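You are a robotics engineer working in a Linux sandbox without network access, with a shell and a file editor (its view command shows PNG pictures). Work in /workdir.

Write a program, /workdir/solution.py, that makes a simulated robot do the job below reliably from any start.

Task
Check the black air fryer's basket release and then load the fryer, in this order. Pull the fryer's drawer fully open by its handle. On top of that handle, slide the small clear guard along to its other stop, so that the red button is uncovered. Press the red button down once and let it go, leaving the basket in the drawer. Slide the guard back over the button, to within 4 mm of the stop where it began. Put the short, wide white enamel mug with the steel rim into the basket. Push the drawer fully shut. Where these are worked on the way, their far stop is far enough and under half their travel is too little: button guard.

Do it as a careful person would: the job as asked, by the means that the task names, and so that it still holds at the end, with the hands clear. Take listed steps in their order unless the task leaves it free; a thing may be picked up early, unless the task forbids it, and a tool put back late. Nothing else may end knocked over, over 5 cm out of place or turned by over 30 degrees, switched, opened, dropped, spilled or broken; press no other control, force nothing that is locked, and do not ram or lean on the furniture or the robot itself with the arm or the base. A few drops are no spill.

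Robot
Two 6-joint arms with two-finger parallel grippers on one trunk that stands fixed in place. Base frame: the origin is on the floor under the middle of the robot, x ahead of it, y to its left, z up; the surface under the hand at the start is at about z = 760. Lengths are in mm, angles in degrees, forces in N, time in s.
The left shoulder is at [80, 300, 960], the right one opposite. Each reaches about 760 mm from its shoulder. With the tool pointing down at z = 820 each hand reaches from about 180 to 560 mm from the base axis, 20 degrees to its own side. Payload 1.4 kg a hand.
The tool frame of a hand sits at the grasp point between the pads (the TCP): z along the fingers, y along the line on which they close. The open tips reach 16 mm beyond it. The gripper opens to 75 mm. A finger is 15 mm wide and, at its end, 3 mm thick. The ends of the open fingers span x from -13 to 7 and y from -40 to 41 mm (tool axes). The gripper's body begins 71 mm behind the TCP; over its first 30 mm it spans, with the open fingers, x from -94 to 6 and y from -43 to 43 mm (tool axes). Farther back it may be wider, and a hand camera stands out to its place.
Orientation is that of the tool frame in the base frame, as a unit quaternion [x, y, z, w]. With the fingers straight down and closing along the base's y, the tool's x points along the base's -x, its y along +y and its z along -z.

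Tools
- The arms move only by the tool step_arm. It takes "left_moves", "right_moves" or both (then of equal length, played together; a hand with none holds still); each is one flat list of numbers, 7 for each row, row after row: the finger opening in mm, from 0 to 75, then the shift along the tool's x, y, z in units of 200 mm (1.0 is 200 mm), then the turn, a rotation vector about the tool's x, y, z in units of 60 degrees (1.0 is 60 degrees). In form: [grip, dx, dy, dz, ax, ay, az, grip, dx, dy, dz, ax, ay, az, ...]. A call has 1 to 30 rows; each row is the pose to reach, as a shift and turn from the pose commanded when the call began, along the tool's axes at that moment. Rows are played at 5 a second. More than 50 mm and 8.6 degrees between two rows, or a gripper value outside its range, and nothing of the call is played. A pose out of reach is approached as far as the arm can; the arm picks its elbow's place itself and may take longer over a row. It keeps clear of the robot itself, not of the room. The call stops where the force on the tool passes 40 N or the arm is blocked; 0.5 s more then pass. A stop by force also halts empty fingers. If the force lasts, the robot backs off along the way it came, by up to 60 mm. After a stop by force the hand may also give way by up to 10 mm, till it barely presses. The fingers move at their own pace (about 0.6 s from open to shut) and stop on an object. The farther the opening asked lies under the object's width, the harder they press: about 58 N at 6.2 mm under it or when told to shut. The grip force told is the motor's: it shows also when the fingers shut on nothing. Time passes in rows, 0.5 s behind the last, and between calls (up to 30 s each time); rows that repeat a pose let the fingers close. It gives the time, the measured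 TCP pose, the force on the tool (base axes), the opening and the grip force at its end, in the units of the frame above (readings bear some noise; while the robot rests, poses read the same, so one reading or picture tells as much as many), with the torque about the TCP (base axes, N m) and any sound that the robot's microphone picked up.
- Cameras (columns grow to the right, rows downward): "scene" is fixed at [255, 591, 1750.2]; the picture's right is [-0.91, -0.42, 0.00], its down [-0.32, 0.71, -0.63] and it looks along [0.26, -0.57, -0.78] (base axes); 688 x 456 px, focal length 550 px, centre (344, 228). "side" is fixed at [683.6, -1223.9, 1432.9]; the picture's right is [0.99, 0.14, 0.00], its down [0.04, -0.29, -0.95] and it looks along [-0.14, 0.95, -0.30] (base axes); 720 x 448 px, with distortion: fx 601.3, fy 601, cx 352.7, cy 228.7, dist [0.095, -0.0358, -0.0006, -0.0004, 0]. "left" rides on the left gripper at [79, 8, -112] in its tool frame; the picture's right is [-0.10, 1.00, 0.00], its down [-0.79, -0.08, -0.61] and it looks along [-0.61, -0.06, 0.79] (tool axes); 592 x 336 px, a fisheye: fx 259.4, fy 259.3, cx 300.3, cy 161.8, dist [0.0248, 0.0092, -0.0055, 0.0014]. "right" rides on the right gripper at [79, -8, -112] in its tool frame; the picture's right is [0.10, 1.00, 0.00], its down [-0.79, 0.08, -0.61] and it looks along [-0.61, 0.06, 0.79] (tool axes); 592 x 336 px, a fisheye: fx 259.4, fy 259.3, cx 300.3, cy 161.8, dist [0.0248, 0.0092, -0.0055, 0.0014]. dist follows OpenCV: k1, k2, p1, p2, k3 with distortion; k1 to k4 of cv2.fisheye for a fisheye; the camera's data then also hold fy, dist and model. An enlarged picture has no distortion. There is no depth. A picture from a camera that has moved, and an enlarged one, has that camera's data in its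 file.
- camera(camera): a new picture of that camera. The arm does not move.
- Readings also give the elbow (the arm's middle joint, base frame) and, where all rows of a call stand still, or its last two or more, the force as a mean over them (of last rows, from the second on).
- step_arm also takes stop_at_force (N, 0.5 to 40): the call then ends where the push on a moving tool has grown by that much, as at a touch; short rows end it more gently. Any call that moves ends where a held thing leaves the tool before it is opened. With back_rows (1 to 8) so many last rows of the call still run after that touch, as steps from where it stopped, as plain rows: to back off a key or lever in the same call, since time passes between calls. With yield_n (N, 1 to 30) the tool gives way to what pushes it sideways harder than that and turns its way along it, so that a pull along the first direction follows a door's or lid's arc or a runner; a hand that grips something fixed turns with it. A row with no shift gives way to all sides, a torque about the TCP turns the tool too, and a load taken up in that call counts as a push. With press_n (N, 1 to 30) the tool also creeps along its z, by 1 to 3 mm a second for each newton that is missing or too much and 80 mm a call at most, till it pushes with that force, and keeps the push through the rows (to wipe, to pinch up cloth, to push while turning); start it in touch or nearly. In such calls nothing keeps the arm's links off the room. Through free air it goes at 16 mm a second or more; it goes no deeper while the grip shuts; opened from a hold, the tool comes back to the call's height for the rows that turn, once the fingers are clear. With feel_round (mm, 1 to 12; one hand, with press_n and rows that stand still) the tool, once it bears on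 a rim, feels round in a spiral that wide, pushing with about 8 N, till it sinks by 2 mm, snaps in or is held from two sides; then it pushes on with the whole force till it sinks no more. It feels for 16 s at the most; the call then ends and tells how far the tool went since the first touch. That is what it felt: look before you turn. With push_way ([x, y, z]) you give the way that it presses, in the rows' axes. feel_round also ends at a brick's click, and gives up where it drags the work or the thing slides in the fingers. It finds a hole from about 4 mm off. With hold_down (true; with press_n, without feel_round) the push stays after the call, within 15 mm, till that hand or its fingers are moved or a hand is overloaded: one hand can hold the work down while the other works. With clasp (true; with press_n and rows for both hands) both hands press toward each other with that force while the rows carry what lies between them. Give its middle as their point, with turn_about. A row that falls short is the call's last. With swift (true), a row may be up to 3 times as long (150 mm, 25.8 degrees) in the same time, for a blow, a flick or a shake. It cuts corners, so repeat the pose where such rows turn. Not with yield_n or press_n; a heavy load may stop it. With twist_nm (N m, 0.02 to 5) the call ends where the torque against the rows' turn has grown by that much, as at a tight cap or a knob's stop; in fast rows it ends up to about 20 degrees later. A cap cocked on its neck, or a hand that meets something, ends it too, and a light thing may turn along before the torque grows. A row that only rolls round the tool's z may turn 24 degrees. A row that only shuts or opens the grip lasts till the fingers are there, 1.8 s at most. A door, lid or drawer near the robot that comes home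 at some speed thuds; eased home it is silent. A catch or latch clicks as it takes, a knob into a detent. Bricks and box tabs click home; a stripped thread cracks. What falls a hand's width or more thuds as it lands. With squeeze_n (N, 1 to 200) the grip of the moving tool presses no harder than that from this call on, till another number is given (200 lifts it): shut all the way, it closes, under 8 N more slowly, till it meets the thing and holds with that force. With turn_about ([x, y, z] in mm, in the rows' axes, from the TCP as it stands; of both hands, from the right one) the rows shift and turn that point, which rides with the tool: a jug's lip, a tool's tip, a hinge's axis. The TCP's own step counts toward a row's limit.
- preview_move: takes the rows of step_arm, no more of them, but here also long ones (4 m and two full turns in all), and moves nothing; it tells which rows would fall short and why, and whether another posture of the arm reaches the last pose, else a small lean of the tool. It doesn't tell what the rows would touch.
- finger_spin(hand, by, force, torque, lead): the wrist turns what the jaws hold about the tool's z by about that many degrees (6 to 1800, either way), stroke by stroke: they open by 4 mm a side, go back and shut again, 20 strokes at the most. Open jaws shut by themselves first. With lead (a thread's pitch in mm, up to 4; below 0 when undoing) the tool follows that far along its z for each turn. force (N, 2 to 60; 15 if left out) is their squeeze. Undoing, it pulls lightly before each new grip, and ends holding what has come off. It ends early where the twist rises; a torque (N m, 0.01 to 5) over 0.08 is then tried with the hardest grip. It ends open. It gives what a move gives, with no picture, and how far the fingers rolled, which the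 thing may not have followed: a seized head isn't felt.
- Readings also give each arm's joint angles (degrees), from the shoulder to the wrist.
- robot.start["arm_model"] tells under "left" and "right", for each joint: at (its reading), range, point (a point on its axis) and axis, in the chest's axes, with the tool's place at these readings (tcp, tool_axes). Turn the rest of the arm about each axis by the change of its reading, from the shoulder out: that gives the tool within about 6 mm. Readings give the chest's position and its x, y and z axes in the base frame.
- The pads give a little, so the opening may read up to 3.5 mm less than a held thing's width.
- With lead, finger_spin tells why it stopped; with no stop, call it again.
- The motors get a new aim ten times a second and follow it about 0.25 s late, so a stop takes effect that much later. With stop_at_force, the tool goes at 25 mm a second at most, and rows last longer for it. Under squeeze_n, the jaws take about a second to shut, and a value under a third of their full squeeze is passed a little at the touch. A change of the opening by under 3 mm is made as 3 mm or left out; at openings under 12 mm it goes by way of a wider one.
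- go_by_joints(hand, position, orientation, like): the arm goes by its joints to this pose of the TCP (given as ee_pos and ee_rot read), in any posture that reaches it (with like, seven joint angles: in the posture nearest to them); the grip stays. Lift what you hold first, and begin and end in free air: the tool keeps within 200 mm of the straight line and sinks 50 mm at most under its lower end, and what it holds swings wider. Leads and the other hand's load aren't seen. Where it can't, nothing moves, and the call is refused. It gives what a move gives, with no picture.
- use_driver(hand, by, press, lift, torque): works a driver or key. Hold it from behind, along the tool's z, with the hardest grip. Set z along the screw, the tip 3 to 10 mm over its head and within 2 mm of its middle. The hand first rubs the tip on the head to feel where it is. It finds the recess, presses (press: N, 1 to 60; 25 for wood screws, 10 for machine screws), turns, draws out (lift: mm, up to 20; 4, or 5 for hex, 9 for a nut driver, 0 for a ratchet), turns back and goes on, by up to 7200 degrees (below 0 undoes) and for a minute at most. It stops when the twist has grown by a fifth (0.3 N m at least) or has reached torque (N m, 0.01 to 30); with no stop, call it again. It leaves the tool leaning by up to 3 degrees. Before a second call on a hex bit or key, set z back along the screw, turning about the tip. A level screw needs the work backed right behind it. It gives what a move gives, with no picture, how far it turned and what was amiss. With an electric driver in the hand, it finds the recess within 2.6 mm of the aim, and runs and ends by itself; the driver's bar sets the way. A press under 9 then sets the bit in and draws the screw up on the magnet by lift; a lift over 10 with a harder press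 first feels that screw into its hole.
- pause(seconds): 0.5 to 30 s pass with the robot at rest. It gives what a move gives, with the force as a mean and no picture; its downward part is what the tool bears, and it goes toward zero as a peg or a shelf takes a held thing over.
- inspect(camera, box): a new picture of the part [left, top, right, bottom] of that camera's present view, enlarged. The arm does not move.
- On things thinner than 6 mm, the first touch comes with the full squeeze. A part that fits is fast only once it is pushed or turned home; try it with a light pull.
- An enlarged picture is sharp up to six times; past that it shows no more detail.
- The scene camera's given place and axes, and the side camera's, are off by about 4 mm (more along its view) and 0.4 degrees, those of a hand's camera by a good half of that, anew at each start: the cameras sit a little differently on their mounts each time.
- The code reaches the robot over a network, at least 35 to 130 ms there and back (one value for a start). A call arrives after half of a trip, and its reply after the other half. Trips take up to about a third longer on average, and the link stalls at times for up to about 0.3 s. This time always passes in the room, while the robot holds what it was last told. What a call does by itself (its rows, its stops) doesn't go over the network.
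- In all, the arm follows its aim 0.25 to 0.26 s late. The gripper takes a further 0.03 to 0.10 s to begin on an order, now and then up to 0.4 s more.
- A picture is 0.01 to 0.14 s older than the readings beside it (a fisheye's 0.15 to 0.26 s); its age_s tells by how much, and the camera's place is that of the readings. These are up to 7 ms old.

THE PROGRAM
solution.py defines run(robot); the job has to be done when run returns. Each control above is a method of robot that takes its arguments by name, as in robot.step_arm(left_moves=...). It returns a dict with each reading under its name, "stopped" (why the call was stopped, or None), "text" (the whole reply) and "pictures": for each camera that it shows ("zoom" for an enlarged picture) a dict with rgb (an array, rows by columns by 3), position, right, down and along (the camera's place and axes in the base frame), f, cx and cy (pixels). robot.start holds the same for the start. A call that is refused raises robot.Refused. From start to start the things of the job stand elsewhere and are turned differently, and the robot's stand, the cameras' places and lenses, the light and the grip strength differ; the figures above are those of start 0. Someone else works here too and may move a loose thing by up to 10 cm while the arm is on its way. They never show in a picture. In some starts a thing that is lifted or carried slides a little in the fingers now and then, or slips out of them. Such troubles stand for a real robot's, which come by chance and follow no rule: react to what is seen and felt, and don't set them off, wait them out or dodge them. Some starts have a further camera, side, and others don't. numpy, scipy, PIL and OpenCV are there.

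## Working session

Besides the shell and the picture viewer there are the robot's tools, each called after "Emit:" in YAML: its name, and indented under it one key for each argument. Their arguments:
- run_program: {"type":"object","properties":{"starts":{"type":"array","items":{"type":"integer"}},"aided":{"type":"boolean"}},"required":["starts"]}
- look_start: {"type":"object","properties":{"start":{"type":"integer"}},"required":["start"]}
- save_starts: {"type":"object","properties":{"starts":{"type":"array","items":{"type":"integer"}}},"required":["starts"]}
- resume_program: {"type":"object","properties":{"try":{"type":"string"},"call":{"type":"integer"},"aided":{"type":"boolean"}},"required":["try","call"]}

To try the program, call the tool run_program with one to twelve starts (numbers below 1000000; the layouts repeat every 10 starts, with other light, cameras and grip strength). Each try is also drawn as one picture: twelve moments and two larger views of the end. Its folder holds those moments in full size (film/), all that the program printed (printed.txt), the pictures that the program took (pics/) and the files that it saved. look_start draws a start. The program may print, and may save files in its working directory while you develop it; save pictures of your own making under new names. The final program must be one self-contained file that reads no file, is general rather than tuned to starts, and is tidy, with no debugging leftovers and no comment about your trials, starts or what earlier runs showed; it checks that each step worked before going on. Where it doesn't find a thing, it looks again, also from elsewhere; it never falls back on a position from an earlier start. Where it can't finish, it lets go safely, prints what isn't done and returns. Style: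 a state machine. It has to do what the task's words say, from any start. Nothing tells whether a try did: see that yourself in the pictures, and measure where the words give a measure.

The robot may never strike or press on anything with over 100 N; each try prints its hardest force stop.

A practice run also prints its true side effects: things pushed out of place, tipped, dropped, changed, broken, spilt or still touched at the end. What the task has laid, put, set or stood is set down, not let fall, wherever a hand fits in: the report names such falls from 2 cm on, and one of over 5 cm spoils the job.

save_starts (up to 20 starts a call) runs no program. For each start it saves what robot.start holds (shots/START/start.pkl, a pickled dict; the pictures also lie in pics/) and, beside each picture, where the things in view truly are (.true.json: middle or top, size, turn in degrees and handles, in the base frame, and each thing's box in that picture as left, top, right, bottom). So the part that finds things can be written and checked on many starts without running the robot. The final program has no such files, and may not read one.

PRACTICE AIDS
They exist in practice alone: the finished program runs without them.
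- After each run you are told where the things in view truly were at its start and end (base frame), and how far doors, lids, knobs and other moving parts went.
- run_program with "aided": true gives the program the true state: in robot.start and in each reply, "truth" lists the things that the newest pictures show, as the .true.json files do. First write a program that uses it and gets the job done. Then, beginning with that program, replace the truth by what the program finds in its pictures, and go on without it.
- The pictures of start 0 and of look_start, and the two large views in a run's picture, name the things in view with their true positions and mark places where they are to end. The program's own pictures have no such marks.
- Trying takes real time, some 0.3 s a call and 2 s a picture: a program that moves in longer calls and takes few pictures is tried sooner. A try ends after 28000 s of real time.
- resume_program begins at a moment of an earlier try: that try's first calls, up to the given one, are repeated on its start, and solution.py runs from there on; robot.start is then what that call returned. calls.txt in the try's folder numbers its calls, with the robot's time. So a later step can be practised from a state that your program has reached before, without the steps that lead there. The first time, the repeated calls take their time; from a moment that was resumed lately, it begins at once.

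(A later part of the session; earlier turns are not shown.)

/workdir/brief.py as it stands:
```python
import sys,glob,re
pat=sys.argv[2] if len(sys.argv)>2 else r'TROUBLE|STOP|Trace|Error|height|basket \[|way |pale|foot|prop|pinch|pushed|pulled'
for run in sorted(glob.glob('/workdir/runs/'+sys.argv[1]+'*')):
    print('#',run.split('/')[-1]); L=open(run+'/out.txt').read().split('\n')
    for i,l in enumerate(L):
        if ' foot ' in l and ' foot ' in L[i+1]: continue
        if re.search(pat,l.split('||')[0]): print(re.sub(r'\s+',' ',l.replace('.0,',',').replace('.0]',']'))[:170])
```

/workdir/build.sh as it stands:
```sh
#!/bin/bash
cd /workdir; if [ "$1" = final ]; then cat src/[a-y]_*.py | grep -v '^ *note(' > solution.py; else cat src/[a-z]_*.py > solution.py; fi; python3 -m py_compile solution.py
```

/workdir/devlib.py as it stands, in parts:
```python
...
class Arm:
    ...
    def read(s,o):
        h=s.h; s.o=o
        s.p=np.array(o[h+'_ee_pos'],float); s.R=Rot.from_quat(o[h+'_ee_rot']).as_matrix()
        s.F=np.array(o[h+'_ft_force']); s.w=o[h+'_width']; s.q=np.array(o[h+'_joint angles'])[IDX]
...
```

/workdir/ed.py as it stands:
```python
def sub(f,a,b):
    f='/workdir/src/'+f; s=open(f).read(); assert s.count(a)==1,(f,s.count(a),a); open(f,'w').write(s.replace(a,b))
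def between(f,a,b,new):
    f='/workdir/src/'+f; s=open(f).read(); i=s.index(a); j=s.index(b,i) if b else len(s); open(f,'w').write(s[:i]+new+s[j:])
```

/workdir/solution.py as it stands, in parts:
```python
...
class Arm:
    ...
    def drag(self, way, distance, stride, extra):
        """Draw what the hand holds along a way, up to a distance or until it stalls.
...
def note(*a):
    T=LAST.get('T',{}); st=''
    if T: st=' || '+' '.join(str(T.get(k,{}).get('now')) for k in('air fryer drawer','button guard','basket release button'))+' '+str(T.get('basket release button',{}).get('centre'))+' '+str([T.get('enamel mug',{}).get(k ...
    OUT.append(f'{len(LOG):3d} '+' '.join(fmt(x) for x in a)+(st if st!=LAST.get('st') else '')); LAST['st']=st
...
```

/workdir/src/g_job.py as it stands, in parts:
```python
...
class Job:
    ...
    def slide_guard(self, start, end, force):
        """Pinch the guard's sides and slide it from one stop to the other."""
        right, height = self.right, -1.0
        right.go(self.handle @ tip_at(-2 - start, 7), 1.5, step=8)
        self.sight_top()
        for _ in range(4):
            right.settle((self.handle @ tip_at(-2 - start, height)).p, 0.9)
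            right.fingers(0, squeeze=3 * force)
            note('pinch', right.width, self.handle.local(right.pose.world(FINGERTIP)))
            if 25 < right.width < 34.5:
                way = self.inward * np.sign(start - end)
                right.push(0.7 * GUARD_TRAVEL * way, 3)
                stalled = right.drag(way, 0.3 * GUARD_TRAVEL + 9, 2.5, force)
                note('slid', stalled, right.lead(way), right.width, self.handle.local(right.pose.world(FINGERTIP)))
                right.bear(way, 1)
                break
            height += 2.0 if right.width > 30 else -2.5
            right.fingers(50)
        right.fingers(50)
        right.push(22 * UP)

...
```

Emit:
run_program:
  starts: [223,214,215,217]
  aided: true

```text
start 223: the program ran to its end; ended at 522 s after 433 calls; force stops 0; side effects: none; picture: runs/023_start223/film.png
truly, at the start (base frame, mm): air fryer drawer middle [646.0, 165.0, 864.0], slid to 0.0 (shut 0.0, open 235.0); button guard middle [578.0, 118.0, 956.0], slid to 0.0 (shut 0.0, open 22.0); basket release button middle [579.0, 119.0, 950.0], slid to -0.0 (shut 0.0, open 5.0); enamel mug middle [331.0, -221.0, 799.0], turned 35.0 degrees; butcher paper sheet middle [540.0, -366.0, 760.0], its own corners [[522.0, -217.0, 760.0], [420.0, -456.0, 761.0], [559.0, -515.0, 761.0], [660.0, -276.0, 760.0]], 100% lying open; tape dispenser middle [584.0, 438.0, 801.0], turned 43.0 degrees; tape drum middle [597.0, 450.0, 825.0], turned to -0.0 degrees (shut 0.0, open 360.0); narrow heat tape roll middle [595.0, 453.0, 824.0], turned 43.0 degrees; tumbler lid middle [542.0, -62.0, 768.0], turned -70.0 degrees; seam tape middle [675.0, -185.0, 806.0], turned -55.0 degrees; air fryer timer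 dial middle [633.0, 156.0, 1045.0], turned to 0.0 degrees (shut 0.0, open 300.0); fryer basket middle [710.0, 210.0, 866.0], turned -145.0 degrees; steel tumbler middle [689.0, -131.0, 802.0], turned -63.0 degrees; air fryer middle [713.0, 212.0, 912.0], turned -145.0 degrees; tumbler transfer paper middle [695.0, -133.0, 806.0], its own corners [[634.0, -183.0, 838.0], [650.0, -201.0, 806.0], [781.0, -128.0, 812.0], [763.0, -106.0, 839.0]], 30% lying open; green silicone wrap hook bar middle [725.0, -266.0, 764.0], turned 95.0 degrees
truly, at the end (base frame, mm): air fryer drawer middle [646.0, 165.0, 864.0], slid to 0.0 (shut 0.0, open 235.0); button guard middle [578.0, 117.0, 956.0], slid to 0.0 (shut 0.0, open 22.0); basket release button middle [579.0, 117.0, 950.0], slid to -0.0 (shut 0.0, open 5.0); enamel mug middle [722.0, 231.0, 847.0], turned 42.0 degrees; air fryer basket top [709.0, 210.0, 807.0], turned -145.0 degrees; air fryer timer dial middle [633.0, 156.0, 1045.0], turned to 0.0 degrees (shut 0.0, open 300.0); tape drum middle [597.0, 450.0, 825.0], turned to -0.0 degrees (shut 0.0, open 360.0); narrow heat tape roll middle [595.0, 453.0, 824.0], turned 43.0 degrees; basket catch middle [619.0, 146.0, 941.0], slid to -0.0 (shut 0.0, open 12.0); tape dispenser middle [584.0, 438.0, 801.0], turned 43.0 degrees; air fryer temperature dial middle [676.0, 185.0, 1066.0], turned to 0.0 degrees (shut 0.0, open 240.0); oven glove middle [292.0, 621.0, 774.0], turned -86.0 degrees; butcher paper sheet middle [540.0, -366.0, 760.0], its own corners [[522.0, -217.0, 760.0], [420.0, -456.0, 761.0], [559.0, -515.0, 761.0], [660.0, -276.0, 760.0]], 100% lying open; air fryer middle [712.0, 212.0, 912.0], turned -145.0 degrees; trivet middle [580.0, -620.0,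 769.0], turned -85.0 degrees; fryer basket middle [709.0, 210.0, 866.0], turned -145.0 degrees
truly, parts that move: air fryer drawer slides from 0 (shut) to 235 (open) mm: 0 at the start, 0 to 235 on the way, 0 at the end; button guard slides from 0 (shut) to 22 (open) mm: 0 at the start, 0 to 22 on the way, 0 at the end; basket release button slides from 0 (shut) to 5 (open) mm: -0 at the start, -0 to 5 on the way, -0 at the end; tape drum turns from 0 (shut) to 360 (open) degrees: -0 at the start, -0 to -0 on the way, -0 at the end; air fryer timer dial turns from 0 (shut) to 300 (open) degrees: 0 at the start, 0 to 0 on the way, 0 at the end; air fryer temperature dial turns from 0 (shut) to 240 (open) degrees: 0 at the start, 0 to 0 on the way, 0 at the end; green silicone wrap hasp turns from 0 (shut) to -80 (open) degrees: 128 at the start, 128 to 128 on the way, 128 at the end; basket catch slides from 0 (shut) to 12 (open) mm: -0 at the start, -0 to 12.5 on the way, -0 at the end

start 214: the program ran to its end; ended at 364 s after 309 calls; force stops 0; side effects: none; picture: runs/023_start214/film.png
truly, at the start (base frame, mm): air fryer drawer middle [646.0, 165.0, 864.0], slid to 0.0 (shut 0.0, open 235.0); button guard middle [578.0, 118.0, 956.0], slid to 0.0 (shut 0.0, open 22.0); basket release button middle [579.0, 119.0, 950.0], slid to -0.0 (shut 0.0, open 5.0); enamel mug middle [354.0, -318.0, 799.0], turned 98.0 degrees; butcher paper sheet middle [540.0, -366.0, 760.0], its own corners [[522.0, -217.0, 760.0], [420.0, -456.0, 761.0], [559.0, -515.0, 761.0], [660.0, -276.0, 760.0]], 100% lying open; tape dispenser middle [584.0, 438.0, 801.0], turned 43.0 degrees; tape drum middle [597.0, 450.0, 825.0], turned to -0.0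 degrees (shut 0.0, open 360.0); narrow heat tape roll middle [595.0, 453.0, 824.0], turned 43.0 degrees; tumbler lid middle [542.0, -62.0, 768.0], turned -70.0 degrees; seam tape middle [675.0, -185.0, 806.0], turned -55.0 degrees; air fryer timer dial middle [633.0, 156.0, 1045.0], turned to 0.0 degrees (shut 0.0, open 300.0); fryer basket middle [710.0, 210.0, 866.0], turned -145.0 degrees; steel tumbler middle [689.0, -131.0, 802.0], turned -63.0 degrees; air fryer middle [713.0, 212.0, 912.0], turned -145.0 degrees; tumbler transfer paper middle [695.0, -133.0, 806.0], its own corners [[634.0, -183.0, 838.0], [650.0, -201.0, 806.0], [781.0, -128.0, 812.0], [763.0, -106.0, 839.0]], 30% lying open; green silicone wrap hook bar middle [725.0, -266.0, 764.0], turned 95.0 degrees
truly, at the end (base frame, mm): air fryer drawer middle [646.0, 165.0, 864.0], slid to 0.0 (shut 0.0, open 235.0); button guard middle [578.0, 118.0, 956.0], slid to 0.0 (shut 0.0, open 22.0); basket release button middle [579.0, 119.0, 950.0], slid to -0.0 (shut 0.0, open 5.0); enamel mug middle [687.0, 225.0, 847.0], turned 88.0 degrees; air fryer basket top [710.0, 210.0, 807.0], turned -145.0 degrees; air fryer timer dial middle [633.0, 156.0, 1045.0], turned to 0.0 degrees (shut 0.0, open 300.0); tape drum middle [597.0, 450.0, 825.0], turned to -0.0 degrees (shut 0.0, open 360.0); narrow heat tape roll middle [595.0, 453.0, 824.0], turned 43.0 degrees; basket catch middle [619.0, 147.0, 941.0], slid to -0.0 (shut 0.0, open 12.0); tape dispenser middle [584.0, 438.0, 801.0], turned 43.0 degrees; air fryer temperature dial middle [677.0, 185.0, 1066.0], turned to 0.0 degrees (shut 0.0, open 240.0); oven glove middle [292.0, 621.0, 774.0], turned -86.0 degrees; butcher paper sheet middle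 [540.0, -366.0, 760.0], its own corners [[522.0, -217.0, 760.0], [420.0, -456.0, 761.0], [559.0, -515.0, 761.0], [660.0, -276.0, 760.0]], 100% lying open; air fryer middle [712.0, 212.0, 912.0], turned -145.0 degrees; trivet middle [580.0, -620.0, 769.0], turned -85.0 degrees; fryer basket middle [710.0, 210.0, 866.0], turned -145.0 degrees
truly, parts that move: air fryer drawer slides from 0 (shut) to 235 (open) mm: 0 at the start, 0 to 235 on the way, 0 at the end; button guard slides from 0 (shut) to 22 (open) mm: 0 at the start, 0 to 22 on the way, 0 at the end; basket release button slides from 0 (shut) to 5 (open) mm: -0 at the start, -0 to 5 on the way, -0 at the end; tape drum turns from 0 (shut) to 360 (open) degrees: -0 at the start, -0 to -0 on the way, -0 at the end; air fryer timer dial turns from 0 (shut) to 300 (open) degrees: 0 at the start, 0 to 0 on the way, 0 at the end; air fryer temperature dial turns from 0 (shut) to 240 (open) degrees: 0 at the start, 0 to 0 on the way, 0 at the end; green silicone wrap hasp turns from 0 (shut) to -80 (open) degrees: 128 at the start, 128 to 128 on the way, 128 at the end; basket catch slides from 0 (shut) to 12 (open) mm: -0 at the start, -0 to 12.5 on the way, -0 at the end

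start 215: the program ran to its end; ended at 368 s after 307 calls; force stops 0; side effects: none; picture: runs/023_start215/film.png
truly, at the start (base frame, mm): air fryer drawer middle [646.0, 115.0, 864.0], slid to 0.0 (shut 0.0, open 235.0); button guard middle [578.0, 68.0, 956.0], slid to 0.0 (shut 0.0, open 22.0); basket release button middle [579.0, 69.0, 950.0], slid to -0.0 (shut 0.0, open 5.0); enamel mug middle [380.0, -175.0, 799.0], turned 117.0 degrees; butcher paper sheet middle [540.0, -416.0, 760.0], its own corners [[522.0, -267.0, 760.0], [420.0, -506.0, 761.0], [559.0, -565.0, 761.0], [660.0, -326.0, 760.0]], 100% lying open; tape dispenser middle [584.0, 388.0, 801.0], turned 43.0 degrees; narrow heat tape roll middle [595.0, 403.0, 824.0], turned 43.0 degrees; tape drum middle [597.0, 400.0, 825.0], turned to -0.0 degrees (shut 0.0, open 360.0); tumbler lid middle [542.0, -112.0, 768.0], turned -70.0 degrees; seam tape middle [675.0, -235.0, 806.0], turned -55.0 degrees; steel tumbler middle [689.0, -181.0, 802.0], turned -63.0 degrees; oven glove middle [292.0, 571.0, 774.0], turned -86.0 degrees; tumbler transfer paper middle [695.0, -183.0, 806.0], its own corners [[634.0, -233.0, 838.0], [650.0, -251.0, 806.0], [781.0, -178.0, 812.0], [763.0, -156.0, 839.0]], 30% lying open; air fryer timer dial middle [633.0, 106.0, 1045.0], turned to 0.0 degrees (shut 0.0, open 300.0); fryer basket middle [710.0, 160.0, 866.0], turned -145.0 degrees; green silicone wrap hook bar middle [725.0, -316.0, 764.0], turned 95.0 degrees
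truly, at the end (base frame, mm): air fryer drawer middle [646.0, 115.0, 864.0], slid to 0.0 (shut 0.0, open 235.0); button guard middle [578.0, 68.0, 956.0], slid to 0.0 (shut 0.0, open 22.0); basket release button middle [579.0, 68.0, 950.0], slid to -0.0 (shut 0.0, open 5.0); enamel mug middle [704.0, 183.0, 847.0], turned 128.0 degrees; air fryer basket top [710.0, 160.0, 807.0], turned -145.0 degrees; narrow heat tape roll middle [595.0, 403.0, 824.0], turned 43.0 degrees; tape drum middle [597.0, 400.0, 825.0], turned to -0.0 degrees (shut 0.0, open 360.0); oven glove middle [292.0, 571.0, 774.0], turned -86.0 degrees; tape dispenser middle [584.0, 388.0, 801.0], turned 43.0 degrees; air fryer timer dial middle [633.0, 106.0, 1045.0], turned to 0.0 degrees (shut 0.0, open 300.0); basket catch middle [620.0, 97.0, 941.0], slid to -0.0 (shut 0.0, open 12.0); butcher paper sheet middle [540.0, -416.0, 760.0], its own corners [[522.0, -267.0, 760.0], [420.0, -506.0, 761.0], [559.0, -565.0, 761.0], [660.0, -326.0, 760.0]], 100% lying open; air fryer temperature dial middle [677.0, 135.0, 1066.0], turned to 0.0 degrees (shut 0.0, open 240.0); air fryer middle [713.0, 162.0, 912.0], turned -145.0 degrees
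truly, parts that move: air fryer drawer slides from 0 (shut) to 235 (open) mm: 0 at the start, 0 to 235 on the way, 0 at the end; button guard slides from 0 (shut) to 22 (open) mm: 0 at the start, 0 to 22 on the way, 0 at the end; basket release button slides from 0 (shut) to 5 (open) mm: -0 at the start, -0 to 5 on the way, -0 at the end; tape drum turns from 0 (shut) to 360 (open) degrees: -0 at the start, -0 to -0 on the way, -0 at the end; air fryer timer dial turns from 0 (shut) to 300 (open) degrees: 0 at the start, 0 to 0 on the way, 0 at the end; air fryer temperature dial turns from 0 (shut) to 240 (open) degrees: 0 at the start, 0 to 0 on the way, 0 at the end; green silicone wrap hasp turns from 0 (shut) to -80 (open) degrees: 128 at the start, 128 to 128 on the way, 128 at the end; basket catch slides from 0 (shut) to 12 (open) mm: -0 at the start, -0 to 12.5 on the way, -0 at the end

start 217: the program ran to its end; ended at 359 s after 311 calls; force stops 0; side effects: none; picture: runs/023_start217/film.png
truly, at the start (base frame, mm): air fryer drawer middle [696.0, 165.0, 864.0], slid to 0.0 (shut 0.0, open 235.0); button guard middle [628.0, 118.0, 956.0], slid to 0.0 (shut 0.0, open 22.0); basket release button middle [629.0, 119.0, 950.0], slid to -0.0 (shut 0.0, open 5.0); enamel mug middle [409.0, -181.0, 799.0], turned -108.0 degrees; butcher paper sheet middle [590.0, -366.0, 760.0], its own corners [[572.0, -217.0, 760.0], [470.0, -456.0, 761.0], [609.0, -515.0, 761.0], [710.0, -276.0, 760.0]], 100% lying open; tape dispenser middle [634.0, 438.0, 801.0], turned 43.0 degrees; narrow heat tape roll middle [645.0, 453.0, 824.0], turned 43.0 degrees; tape drum middle [647.0, 450.0, 825.0], turned to -0.0 degrees (shut 0.0, open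 360.0); tumbler lid middle [592.0, -62.0, 768.0], turned -70.0 degrees; oven glove middle [342.0, 621.0, 774.0], turned -86.0 degrees; air fryer timer dial middle [683.0, 156.0, 1045.0], turned to 0.0 degrees (shut 0.0, open 300.0); seam tape middle [725.0, -185.0, 806.0], turned -55.0 degrees; fryer basket middle [760.0, 210.0, 866.0], turned -145.0 degrees; steel tumbler middle [739.0, -131.0, 802.0], turned -63.0 degrees; air fryer middle [763.0, 212.0, 912.0], turned -145.0 degrees; air fryer temperature dial middle [727.0, 185.0, 1066.0], turned to 0.0 degrees (shut 0.0, open 240.0)
truly, at the end (base frame, mm): air fryer drawer middle [696.0, 165.0, 864.0], slid to 0.0 (shut 0.0, open 235.0); button guard middle [628.0, 118.0, 956.0], slid to 0.0 (shut 0.0, open 22.0); basket release button middle [629.0, 118.0, 950.0], slid to -0.0 (shut 0.0, open 5.0); enamel mug middle [771.0, 224.0, 847.0], turned -69.0 degrees; air fryer basket top [760.0, 210.0, 807.0], turned -145.0 degrees; oven glove middle [342.0, 621.0, 774.0], turned -86.0 degrees; narrow heat tape roll middle [645.0, 453.0, 824.0], turned 43.0 degrees; tape drum middle [647.0, 450.0, 825.0], turned to -0.0 degrees (shut 0.0, open 360.0); air fryer timer dial middle [683.0, 156.0, 1045.0], turned to 0.0 degrees (shut 0.0, open 300.0); basket catch middle [670.0, 147.0, 941.0], slid to -0.0 (shut 0.0, open 12.0); tape dispenser middle [634.0, 438.0, 801.0], turned 43.0 degrees; air fryer temperature dial middle [727.0, 185.0, 1066.0], turned to 0.0 degrees (shut 0.0, open 240.0)
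truly, parts that move: air fryer drawer slides from 0 (shut) to 235 (open) mm: 0 at the start, 0 to 235 on the way, 0 at the end; button guard slides from 0 (shut) to 22 (open) mm: 0 at the start, 0 to 22 on the way, 0 at the end; basket release button slides from 0 (shut) to 5 (open) mm: -0 at the start, -0 to 5 on the way, -0 at the end; tape drum turns from 0 (shut) to 360 (open) degrees: -0 at the start, -0 to -0 on the way, -0 at the end; air fryer timer dial turns from 0 (shut) to 300 (open) degrees: 0 at the start, 0 to 0 on the way, 0 at the end; air fryer temperature dial turns from 0 (shut) to 240 (open) degrees: 0 at the start, 0 to 0 on the way, 0 at the end; green silicone wrap hasp turns from 0 (shut) to -80 (open) degrees: 128 at the start, 128 to 128 on the way, 128 at the end; basket catch slides from 0 (shut) to 12 (open) mm: -0 at the start, -0 to 12.5 on the way, -0 at the end
```

```bash
cd /workdir && cp solution.py v/sol_023.py; python3 brief.py 023_start223 '==|TROUBLE|STOP|move|take|pulled|crack|pushed|SOUND|drawer' | cut -c1-140; python3 brief.py 023 'guess|TROUBLE' | cut -c1-100; cat scan.py
```

```text
# 023_start223
 1 == survey
 8 == find_mug
 14 == move_mug
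 17 move [ 321.6 -239.5 836.5] [ 330.5 -277.8 824.5] [ 380.9 -100.3 824.5] 13.03
 43 == find_mug || 0.0 0.0 -0.0 [579, 119, 950] [[388, -59, 799], 0]
 51 == open_drawer
 68 crack False 9.40 [1.5 1.2 0.1] || 15.3 0.0 -0.0 [567, 110, 950] [[388, -59, 799], 0]
 89 pulled True [-235.3 9.7 -1.2] 14.32 [16.1 15.1 -9.4] || 235.0 0.0 -0.0 [387, -17, 950] [[383, -63, 799], 0]
 92 == open_guard || 234.9 0.0 -0.0 [387, -17, 950] [[382, -63, 799], 0]
121 == open_guard
124 == hold_handle
138 == press_button
166 SOUND heard: click || 233.5 22.0 3.7 [388, -16, 946] [[382, -63, 799], 0]
173 == shut_guard || 233.4 22.0 -0.0 [388, -16, 950] [[382, -63, 799], 0]
196 == shut_guard || 233.7 0.0 -0.0 [388, -17, 950] [[382, -63, 799], 0]
200 == free_handle
207 == find_mug || 233.9 0.0 -0.0 [388, -17, 950] [[382, -63, 799], 0]
215 == move_mug
218 == make_room
242 == find_mug || 57.6 0.0 -0.0 [532, 85, 950] [[382, -63, 799], 0]
250 == move_mug
253 move [372.6 -79. 836.5] [ 395.3 -111.1 824.5] [ 395.3 -191.1 824.5] 35.27
282 == find_mug || 57.6 0.0 -0.0 [532, 85, 950] [[388, -155, 799], 0]
290 == open_drawer
308 crack False 9.39 [ 3.6 4.8 -0.6] || 74.7 0.0 -0.0 [518, 75, 950] [[388, -155, 799], 0]
328 pulled True [-236.7 5.4 -0.4] 16.21 [17.6 16.3 -5.9] || 235.0 0.0 -0.0 [388, -19, 950] [[388, -155, 799], 0]
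331 == check_basket || 234.8 0.0 -0.0 [388, -19, 950] [[388, -155, 799], 0]
336 == find_mug
344 == take_mug
350 take [ 364.2 -151.4 836.5] [ 331.6 -173.3 824.5] -56.03
363 == load_mug || 234.8 0.0 -0.0 [388, -19, 950] [[389, -149, 817], 3]
398 == check_basket || 234.8 0.0 -0.0 [388, -19, 950] [[531, 95, 847], 0]
402 == shut_drawer
426 SOUND heard: click || 0.6 0.0 -0.0 [579, 117, 950] [[721, 231, 847], 0]
427 pushed True [-0. -8.9 1.2] 8.03 [-14.8 -13.2 2.9] || -0.0 0.0 -0.0 [579, 117, 950] [[722, 231, 847], 0]
# 023_start214
 14 guess scene [ 587.5 -111.4 836.5] 0.71 [ 507.5 -107.4 836.5]
 15 guess side [ 507.5 -107.4 836.5] 0.00 [ 507.5 -107.4 836.5]
 17 guess side [ 350.5 -325.9 836.5] 0.97 [ 350. -326.4 836.5]
 21 guess right [ 350. -326.4 836.5] 0.88 [ 340.5 -326.9 852.5]
 58 guess scene [ 355. -190.9 836.5] 0.94 [ 356. -189.9 836.5]
 59 guess side [ 356. -189.9 836.5] 1.00 [ 352.5 -178.4 836.5]
217 guess scene [ 356.5 -190.9 836.5] 0.93 [ 356. -189.9 836.5]
218 guess side [ 356. -189.9 836.5] 1.00 [ 352.5 -178.4 836.5]
# 023_start215
 12 guess scene [ 380.5 -207.6 836.5] 0.87 [ 381.5 -208.1 836.5]
 13 guess side [ 381.5 -208.1 836.5] 0.97 [ 387. -190.6 836.5]
 48 guess scene [ 293.5 -234.6 836.5] 0.90 [ 294.5 -236.6 836.5]
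 49 guess side [ 294.5 -236.6 836.5] 0.98 [ 300. -216.1 836.5]
217 guess scene [ 292. -236.1 836.5] 0.78 [ 293. -238.1 836.5]
218 guess scene [ 719.5 -146.1 836.5] 0.17 [707. -71.6 836.5]
219 guess scene [706. -72.6 836.5] 0.20 [711.5 -71.6 836.5]
220 guess side [ 293. -238.1 836.5] 0.97 [ 300. -216.1 836.5]
# 023_start217
 12 guess scene [ 403. -166.9 836.5] 0.72 [ 402.5 -165.9 836.5]
 13 guess scene [ 373. -120.4 836.5] 0.74 [ 402.5 -165.9 836.5]
 14 guess scene [ 778. -175.9 836.5] 0.00 [ 778. -175.9 836.5]
 15 guess side [ 402.5 -165.9 836.5] 1.00 [ 412.5 -161.9 836.5]
 51 guess scene [ 346. -160.9 836.5] 0.90 [ 347. -159.9 836.5]
 52 guess side [ 347. -159.9 836.5] 0.89 [ 358.5 -157.4 836.5]
219 guess scene [ 346. -160.9 836.5] 0.91 [ 347. -161.4 836.5]
220 guess side [ 347. -161.4 836.5] 0.93 [ 358.5 -157.4 836.5]
# 023_start223
 12 guess scene [ 320.6 -237.5 836.5] 0.91 [ 321.6 -239.5 836.5]
 13 guess side [ 321.6 -239.5 836.5] 1.00 [ 318.1 -231. 836.5]
 49 guess scene [376.1 -75.5 836.5] 0.96 [377.1 -74.5 836.5]
 50 guess side [377.1 -74.5 836.5] 0.99 [375.1 -69. 836.5]
213 guess scene [374.6 -78.5 836.5] 0.67 [371.1 -79. 836.5]
214 guess side [371.1 -79. 836.5] 0.99 [369.1 -73.5 836.5]
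248 guess scene [371.6 -78.5 836.5] 0.95 [372.6 -79. 836.5]
249 guess side [372.6 -79. 836.5] 1.00 [369.1 -73.5 836.5]
288 guess scene [ 377.6 -171.5 836.5] 0.91 [ 378.6 -172. 836.5]
289 guess side [ 378.6 -172. 836.5] 1.00 [ 375.1 -165. 836.5]
342 guess scene [ 377.6 -171.5 836.5] 0.92 [ 378.6 -172. 836.5]
343 guess side [ 378.6 -172. 836.5] 0.99 [ 375.1 -165. 836.5]
import re,glob,sys
for f in sorted(glob.glob(f'runs/{sys.argv[1]}*/out.txt')):
    prev=''; o=[]
    for l in open(f):
        m=re.match(r' *(\d+) held \[(.*?)\] \[(.*?)\] (\S+) (\S+)',l)
        if m:
            a=[float(x) for x in m[2].split()]; b=[float(x) for x in m[3].split()]
            if 'mug grip' not in prev and(max(map(abs,a))>4 or max(map(abs,b))>4 or float(m[4])<0.35): o.append(l.split('||')[0].strip())
        if 'TROUBLE' in l or 'STOP' in l or 'thud' in l: o.append(l.split('||')[0].strip())
        prev=l
    if o: print(f.split('/')[1],*o[:6],sep='\n   ')
```

```bash
cd /workdir && ./build.sh final && python3 - <<'EOF'
import ast,re,collections
s=open('solution.py').read(); t=ast.parse(s)
names=collections.Counter(re.findall(r'[A-Za-z_]\w*',s))
defs=[]
for n in ast.walk(t):
    if isinstance(n,(ast.FunctionDef,ast.ClassDef)): defs.append(n.name)
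    if isinstance(n,ast.alias): defs.append(n.asname or n.name)
for n in t.body:
    if isinstance(n,ast.Assign):
        for x in ast.walk(n.targets[0]):
            if isinstance(x,ast.Name): defs.append(x.id)
print('unused',[d for d in defs if names[d]<2])
for f in ast.walk(t):
    if isinstance(f,ast.FunctionDef):
        st={x.id for x in ast.walk(f) if isinstance(x,ast.Name) and isinstance(x.ctx,ast.Store)}|{a.arg for a in f.args.args}
        ld={x.id for x in ast.walk(f) if isinstance(x,ast.Name) and isinstance(x.ctx,ast.Load)}
        u=st-ld-{'_','self'}
        if u: print(f.name,u)
print([i+1 for i,l in enumerate(s.split('\n')) if len(l)>120], 'note' in s and [l for l in s.split('\n') if 'note' in l])
EOF
grep -n "^# ---" -B3 solution.py | head -60
```

```text
unused ['run', '__matmul__']
slide_guard {'stalled'}
[] ['        """Check that the mug hangs in the hand, and take note of how."""']
42-    """A step did not work out."""
43-
44-
45:# ---------------------------------------------------------------- geometry
--
101-        return Pose(self.world(other.p), self.R @ other.R)
102-
103-
104:# ---------------------------------------------------------------- pictures
--
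195-    fine = np.clip(0.5 * (before - after) / (before - 2 * peak + after - 1e-9), -0.5, 0.5)
196-    return at + normals * (steps[best] + 0.5 * fine)[:, None], np.clip((peak - 2) / 8, 0, 1)
197-
198:# ---------------------------------------------------------------- seeing the handle
--
396-        return None
397-    return np.array([left + columns[end].mean() + 0.5, top + rows.min()])
398-
399:# ---------------------------------------------------------------- finding the fryer
--
446-            return np.clip(-u, 0, DRAWER_TRAVEL)
447-    return None
448-
449:# ---------------------------------------------------------------- finding the mug
--
644-    pale = plan_view(pic, light, xs, ys, middle[2]) > 0.45 * np.percentile(light, 95)
645-    return cell ** 2 * np.sum(pale & (np.hypot(xs[:, None] - middle[0], ys - middle[1]) < radius))
646-
647:# ---------------------------------------------------------------- the arms
--
910-            if np.linalg.norm(error) < 15:
911-                self.lens_error += error @ self.pose.R
912-
913:# ---------------------------------------------------------------- planning
--
1108-                return plan
1109-    return None
1110-
1111:# ---------------------------------------------------------------- the job
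```

```bash
cd /workdir && for f in src/[b-g]_*.py; do sed -i '1s/^$/\n/' $f; done && python3 - <<'EOF'
import sys; sys.path.insert(0,'/workdir')
from ed import *
sub('g_job.py','stalled = right.drag(way, 0.3','right.drag(way, 0.3')
sub('g_job.py',"note('slid', stalled, ","note('slid', ")
EOF
./build.sh final && grep -n "^# ---" -B3 solution.py | sed -n 11,24p; cp solution.py v/final_a.py
```

```text
196-    return at + normals * (steps[best] + 0.5 * fine)[:, None], np.clip((peak - 2) / 8, 0, 1)
197-
198-
199:# ---------------------------------------------------------------- seeing the handle
--
398-    return np.array([left + columns[end].mean() + 0.5, top + rows.min()])
399-
400-
401:# ---------------------------------------------------------------- finding the fryer
--
449-    return None
450-
451-
452:# ---------------------------------------------------------------- finding the mug
```

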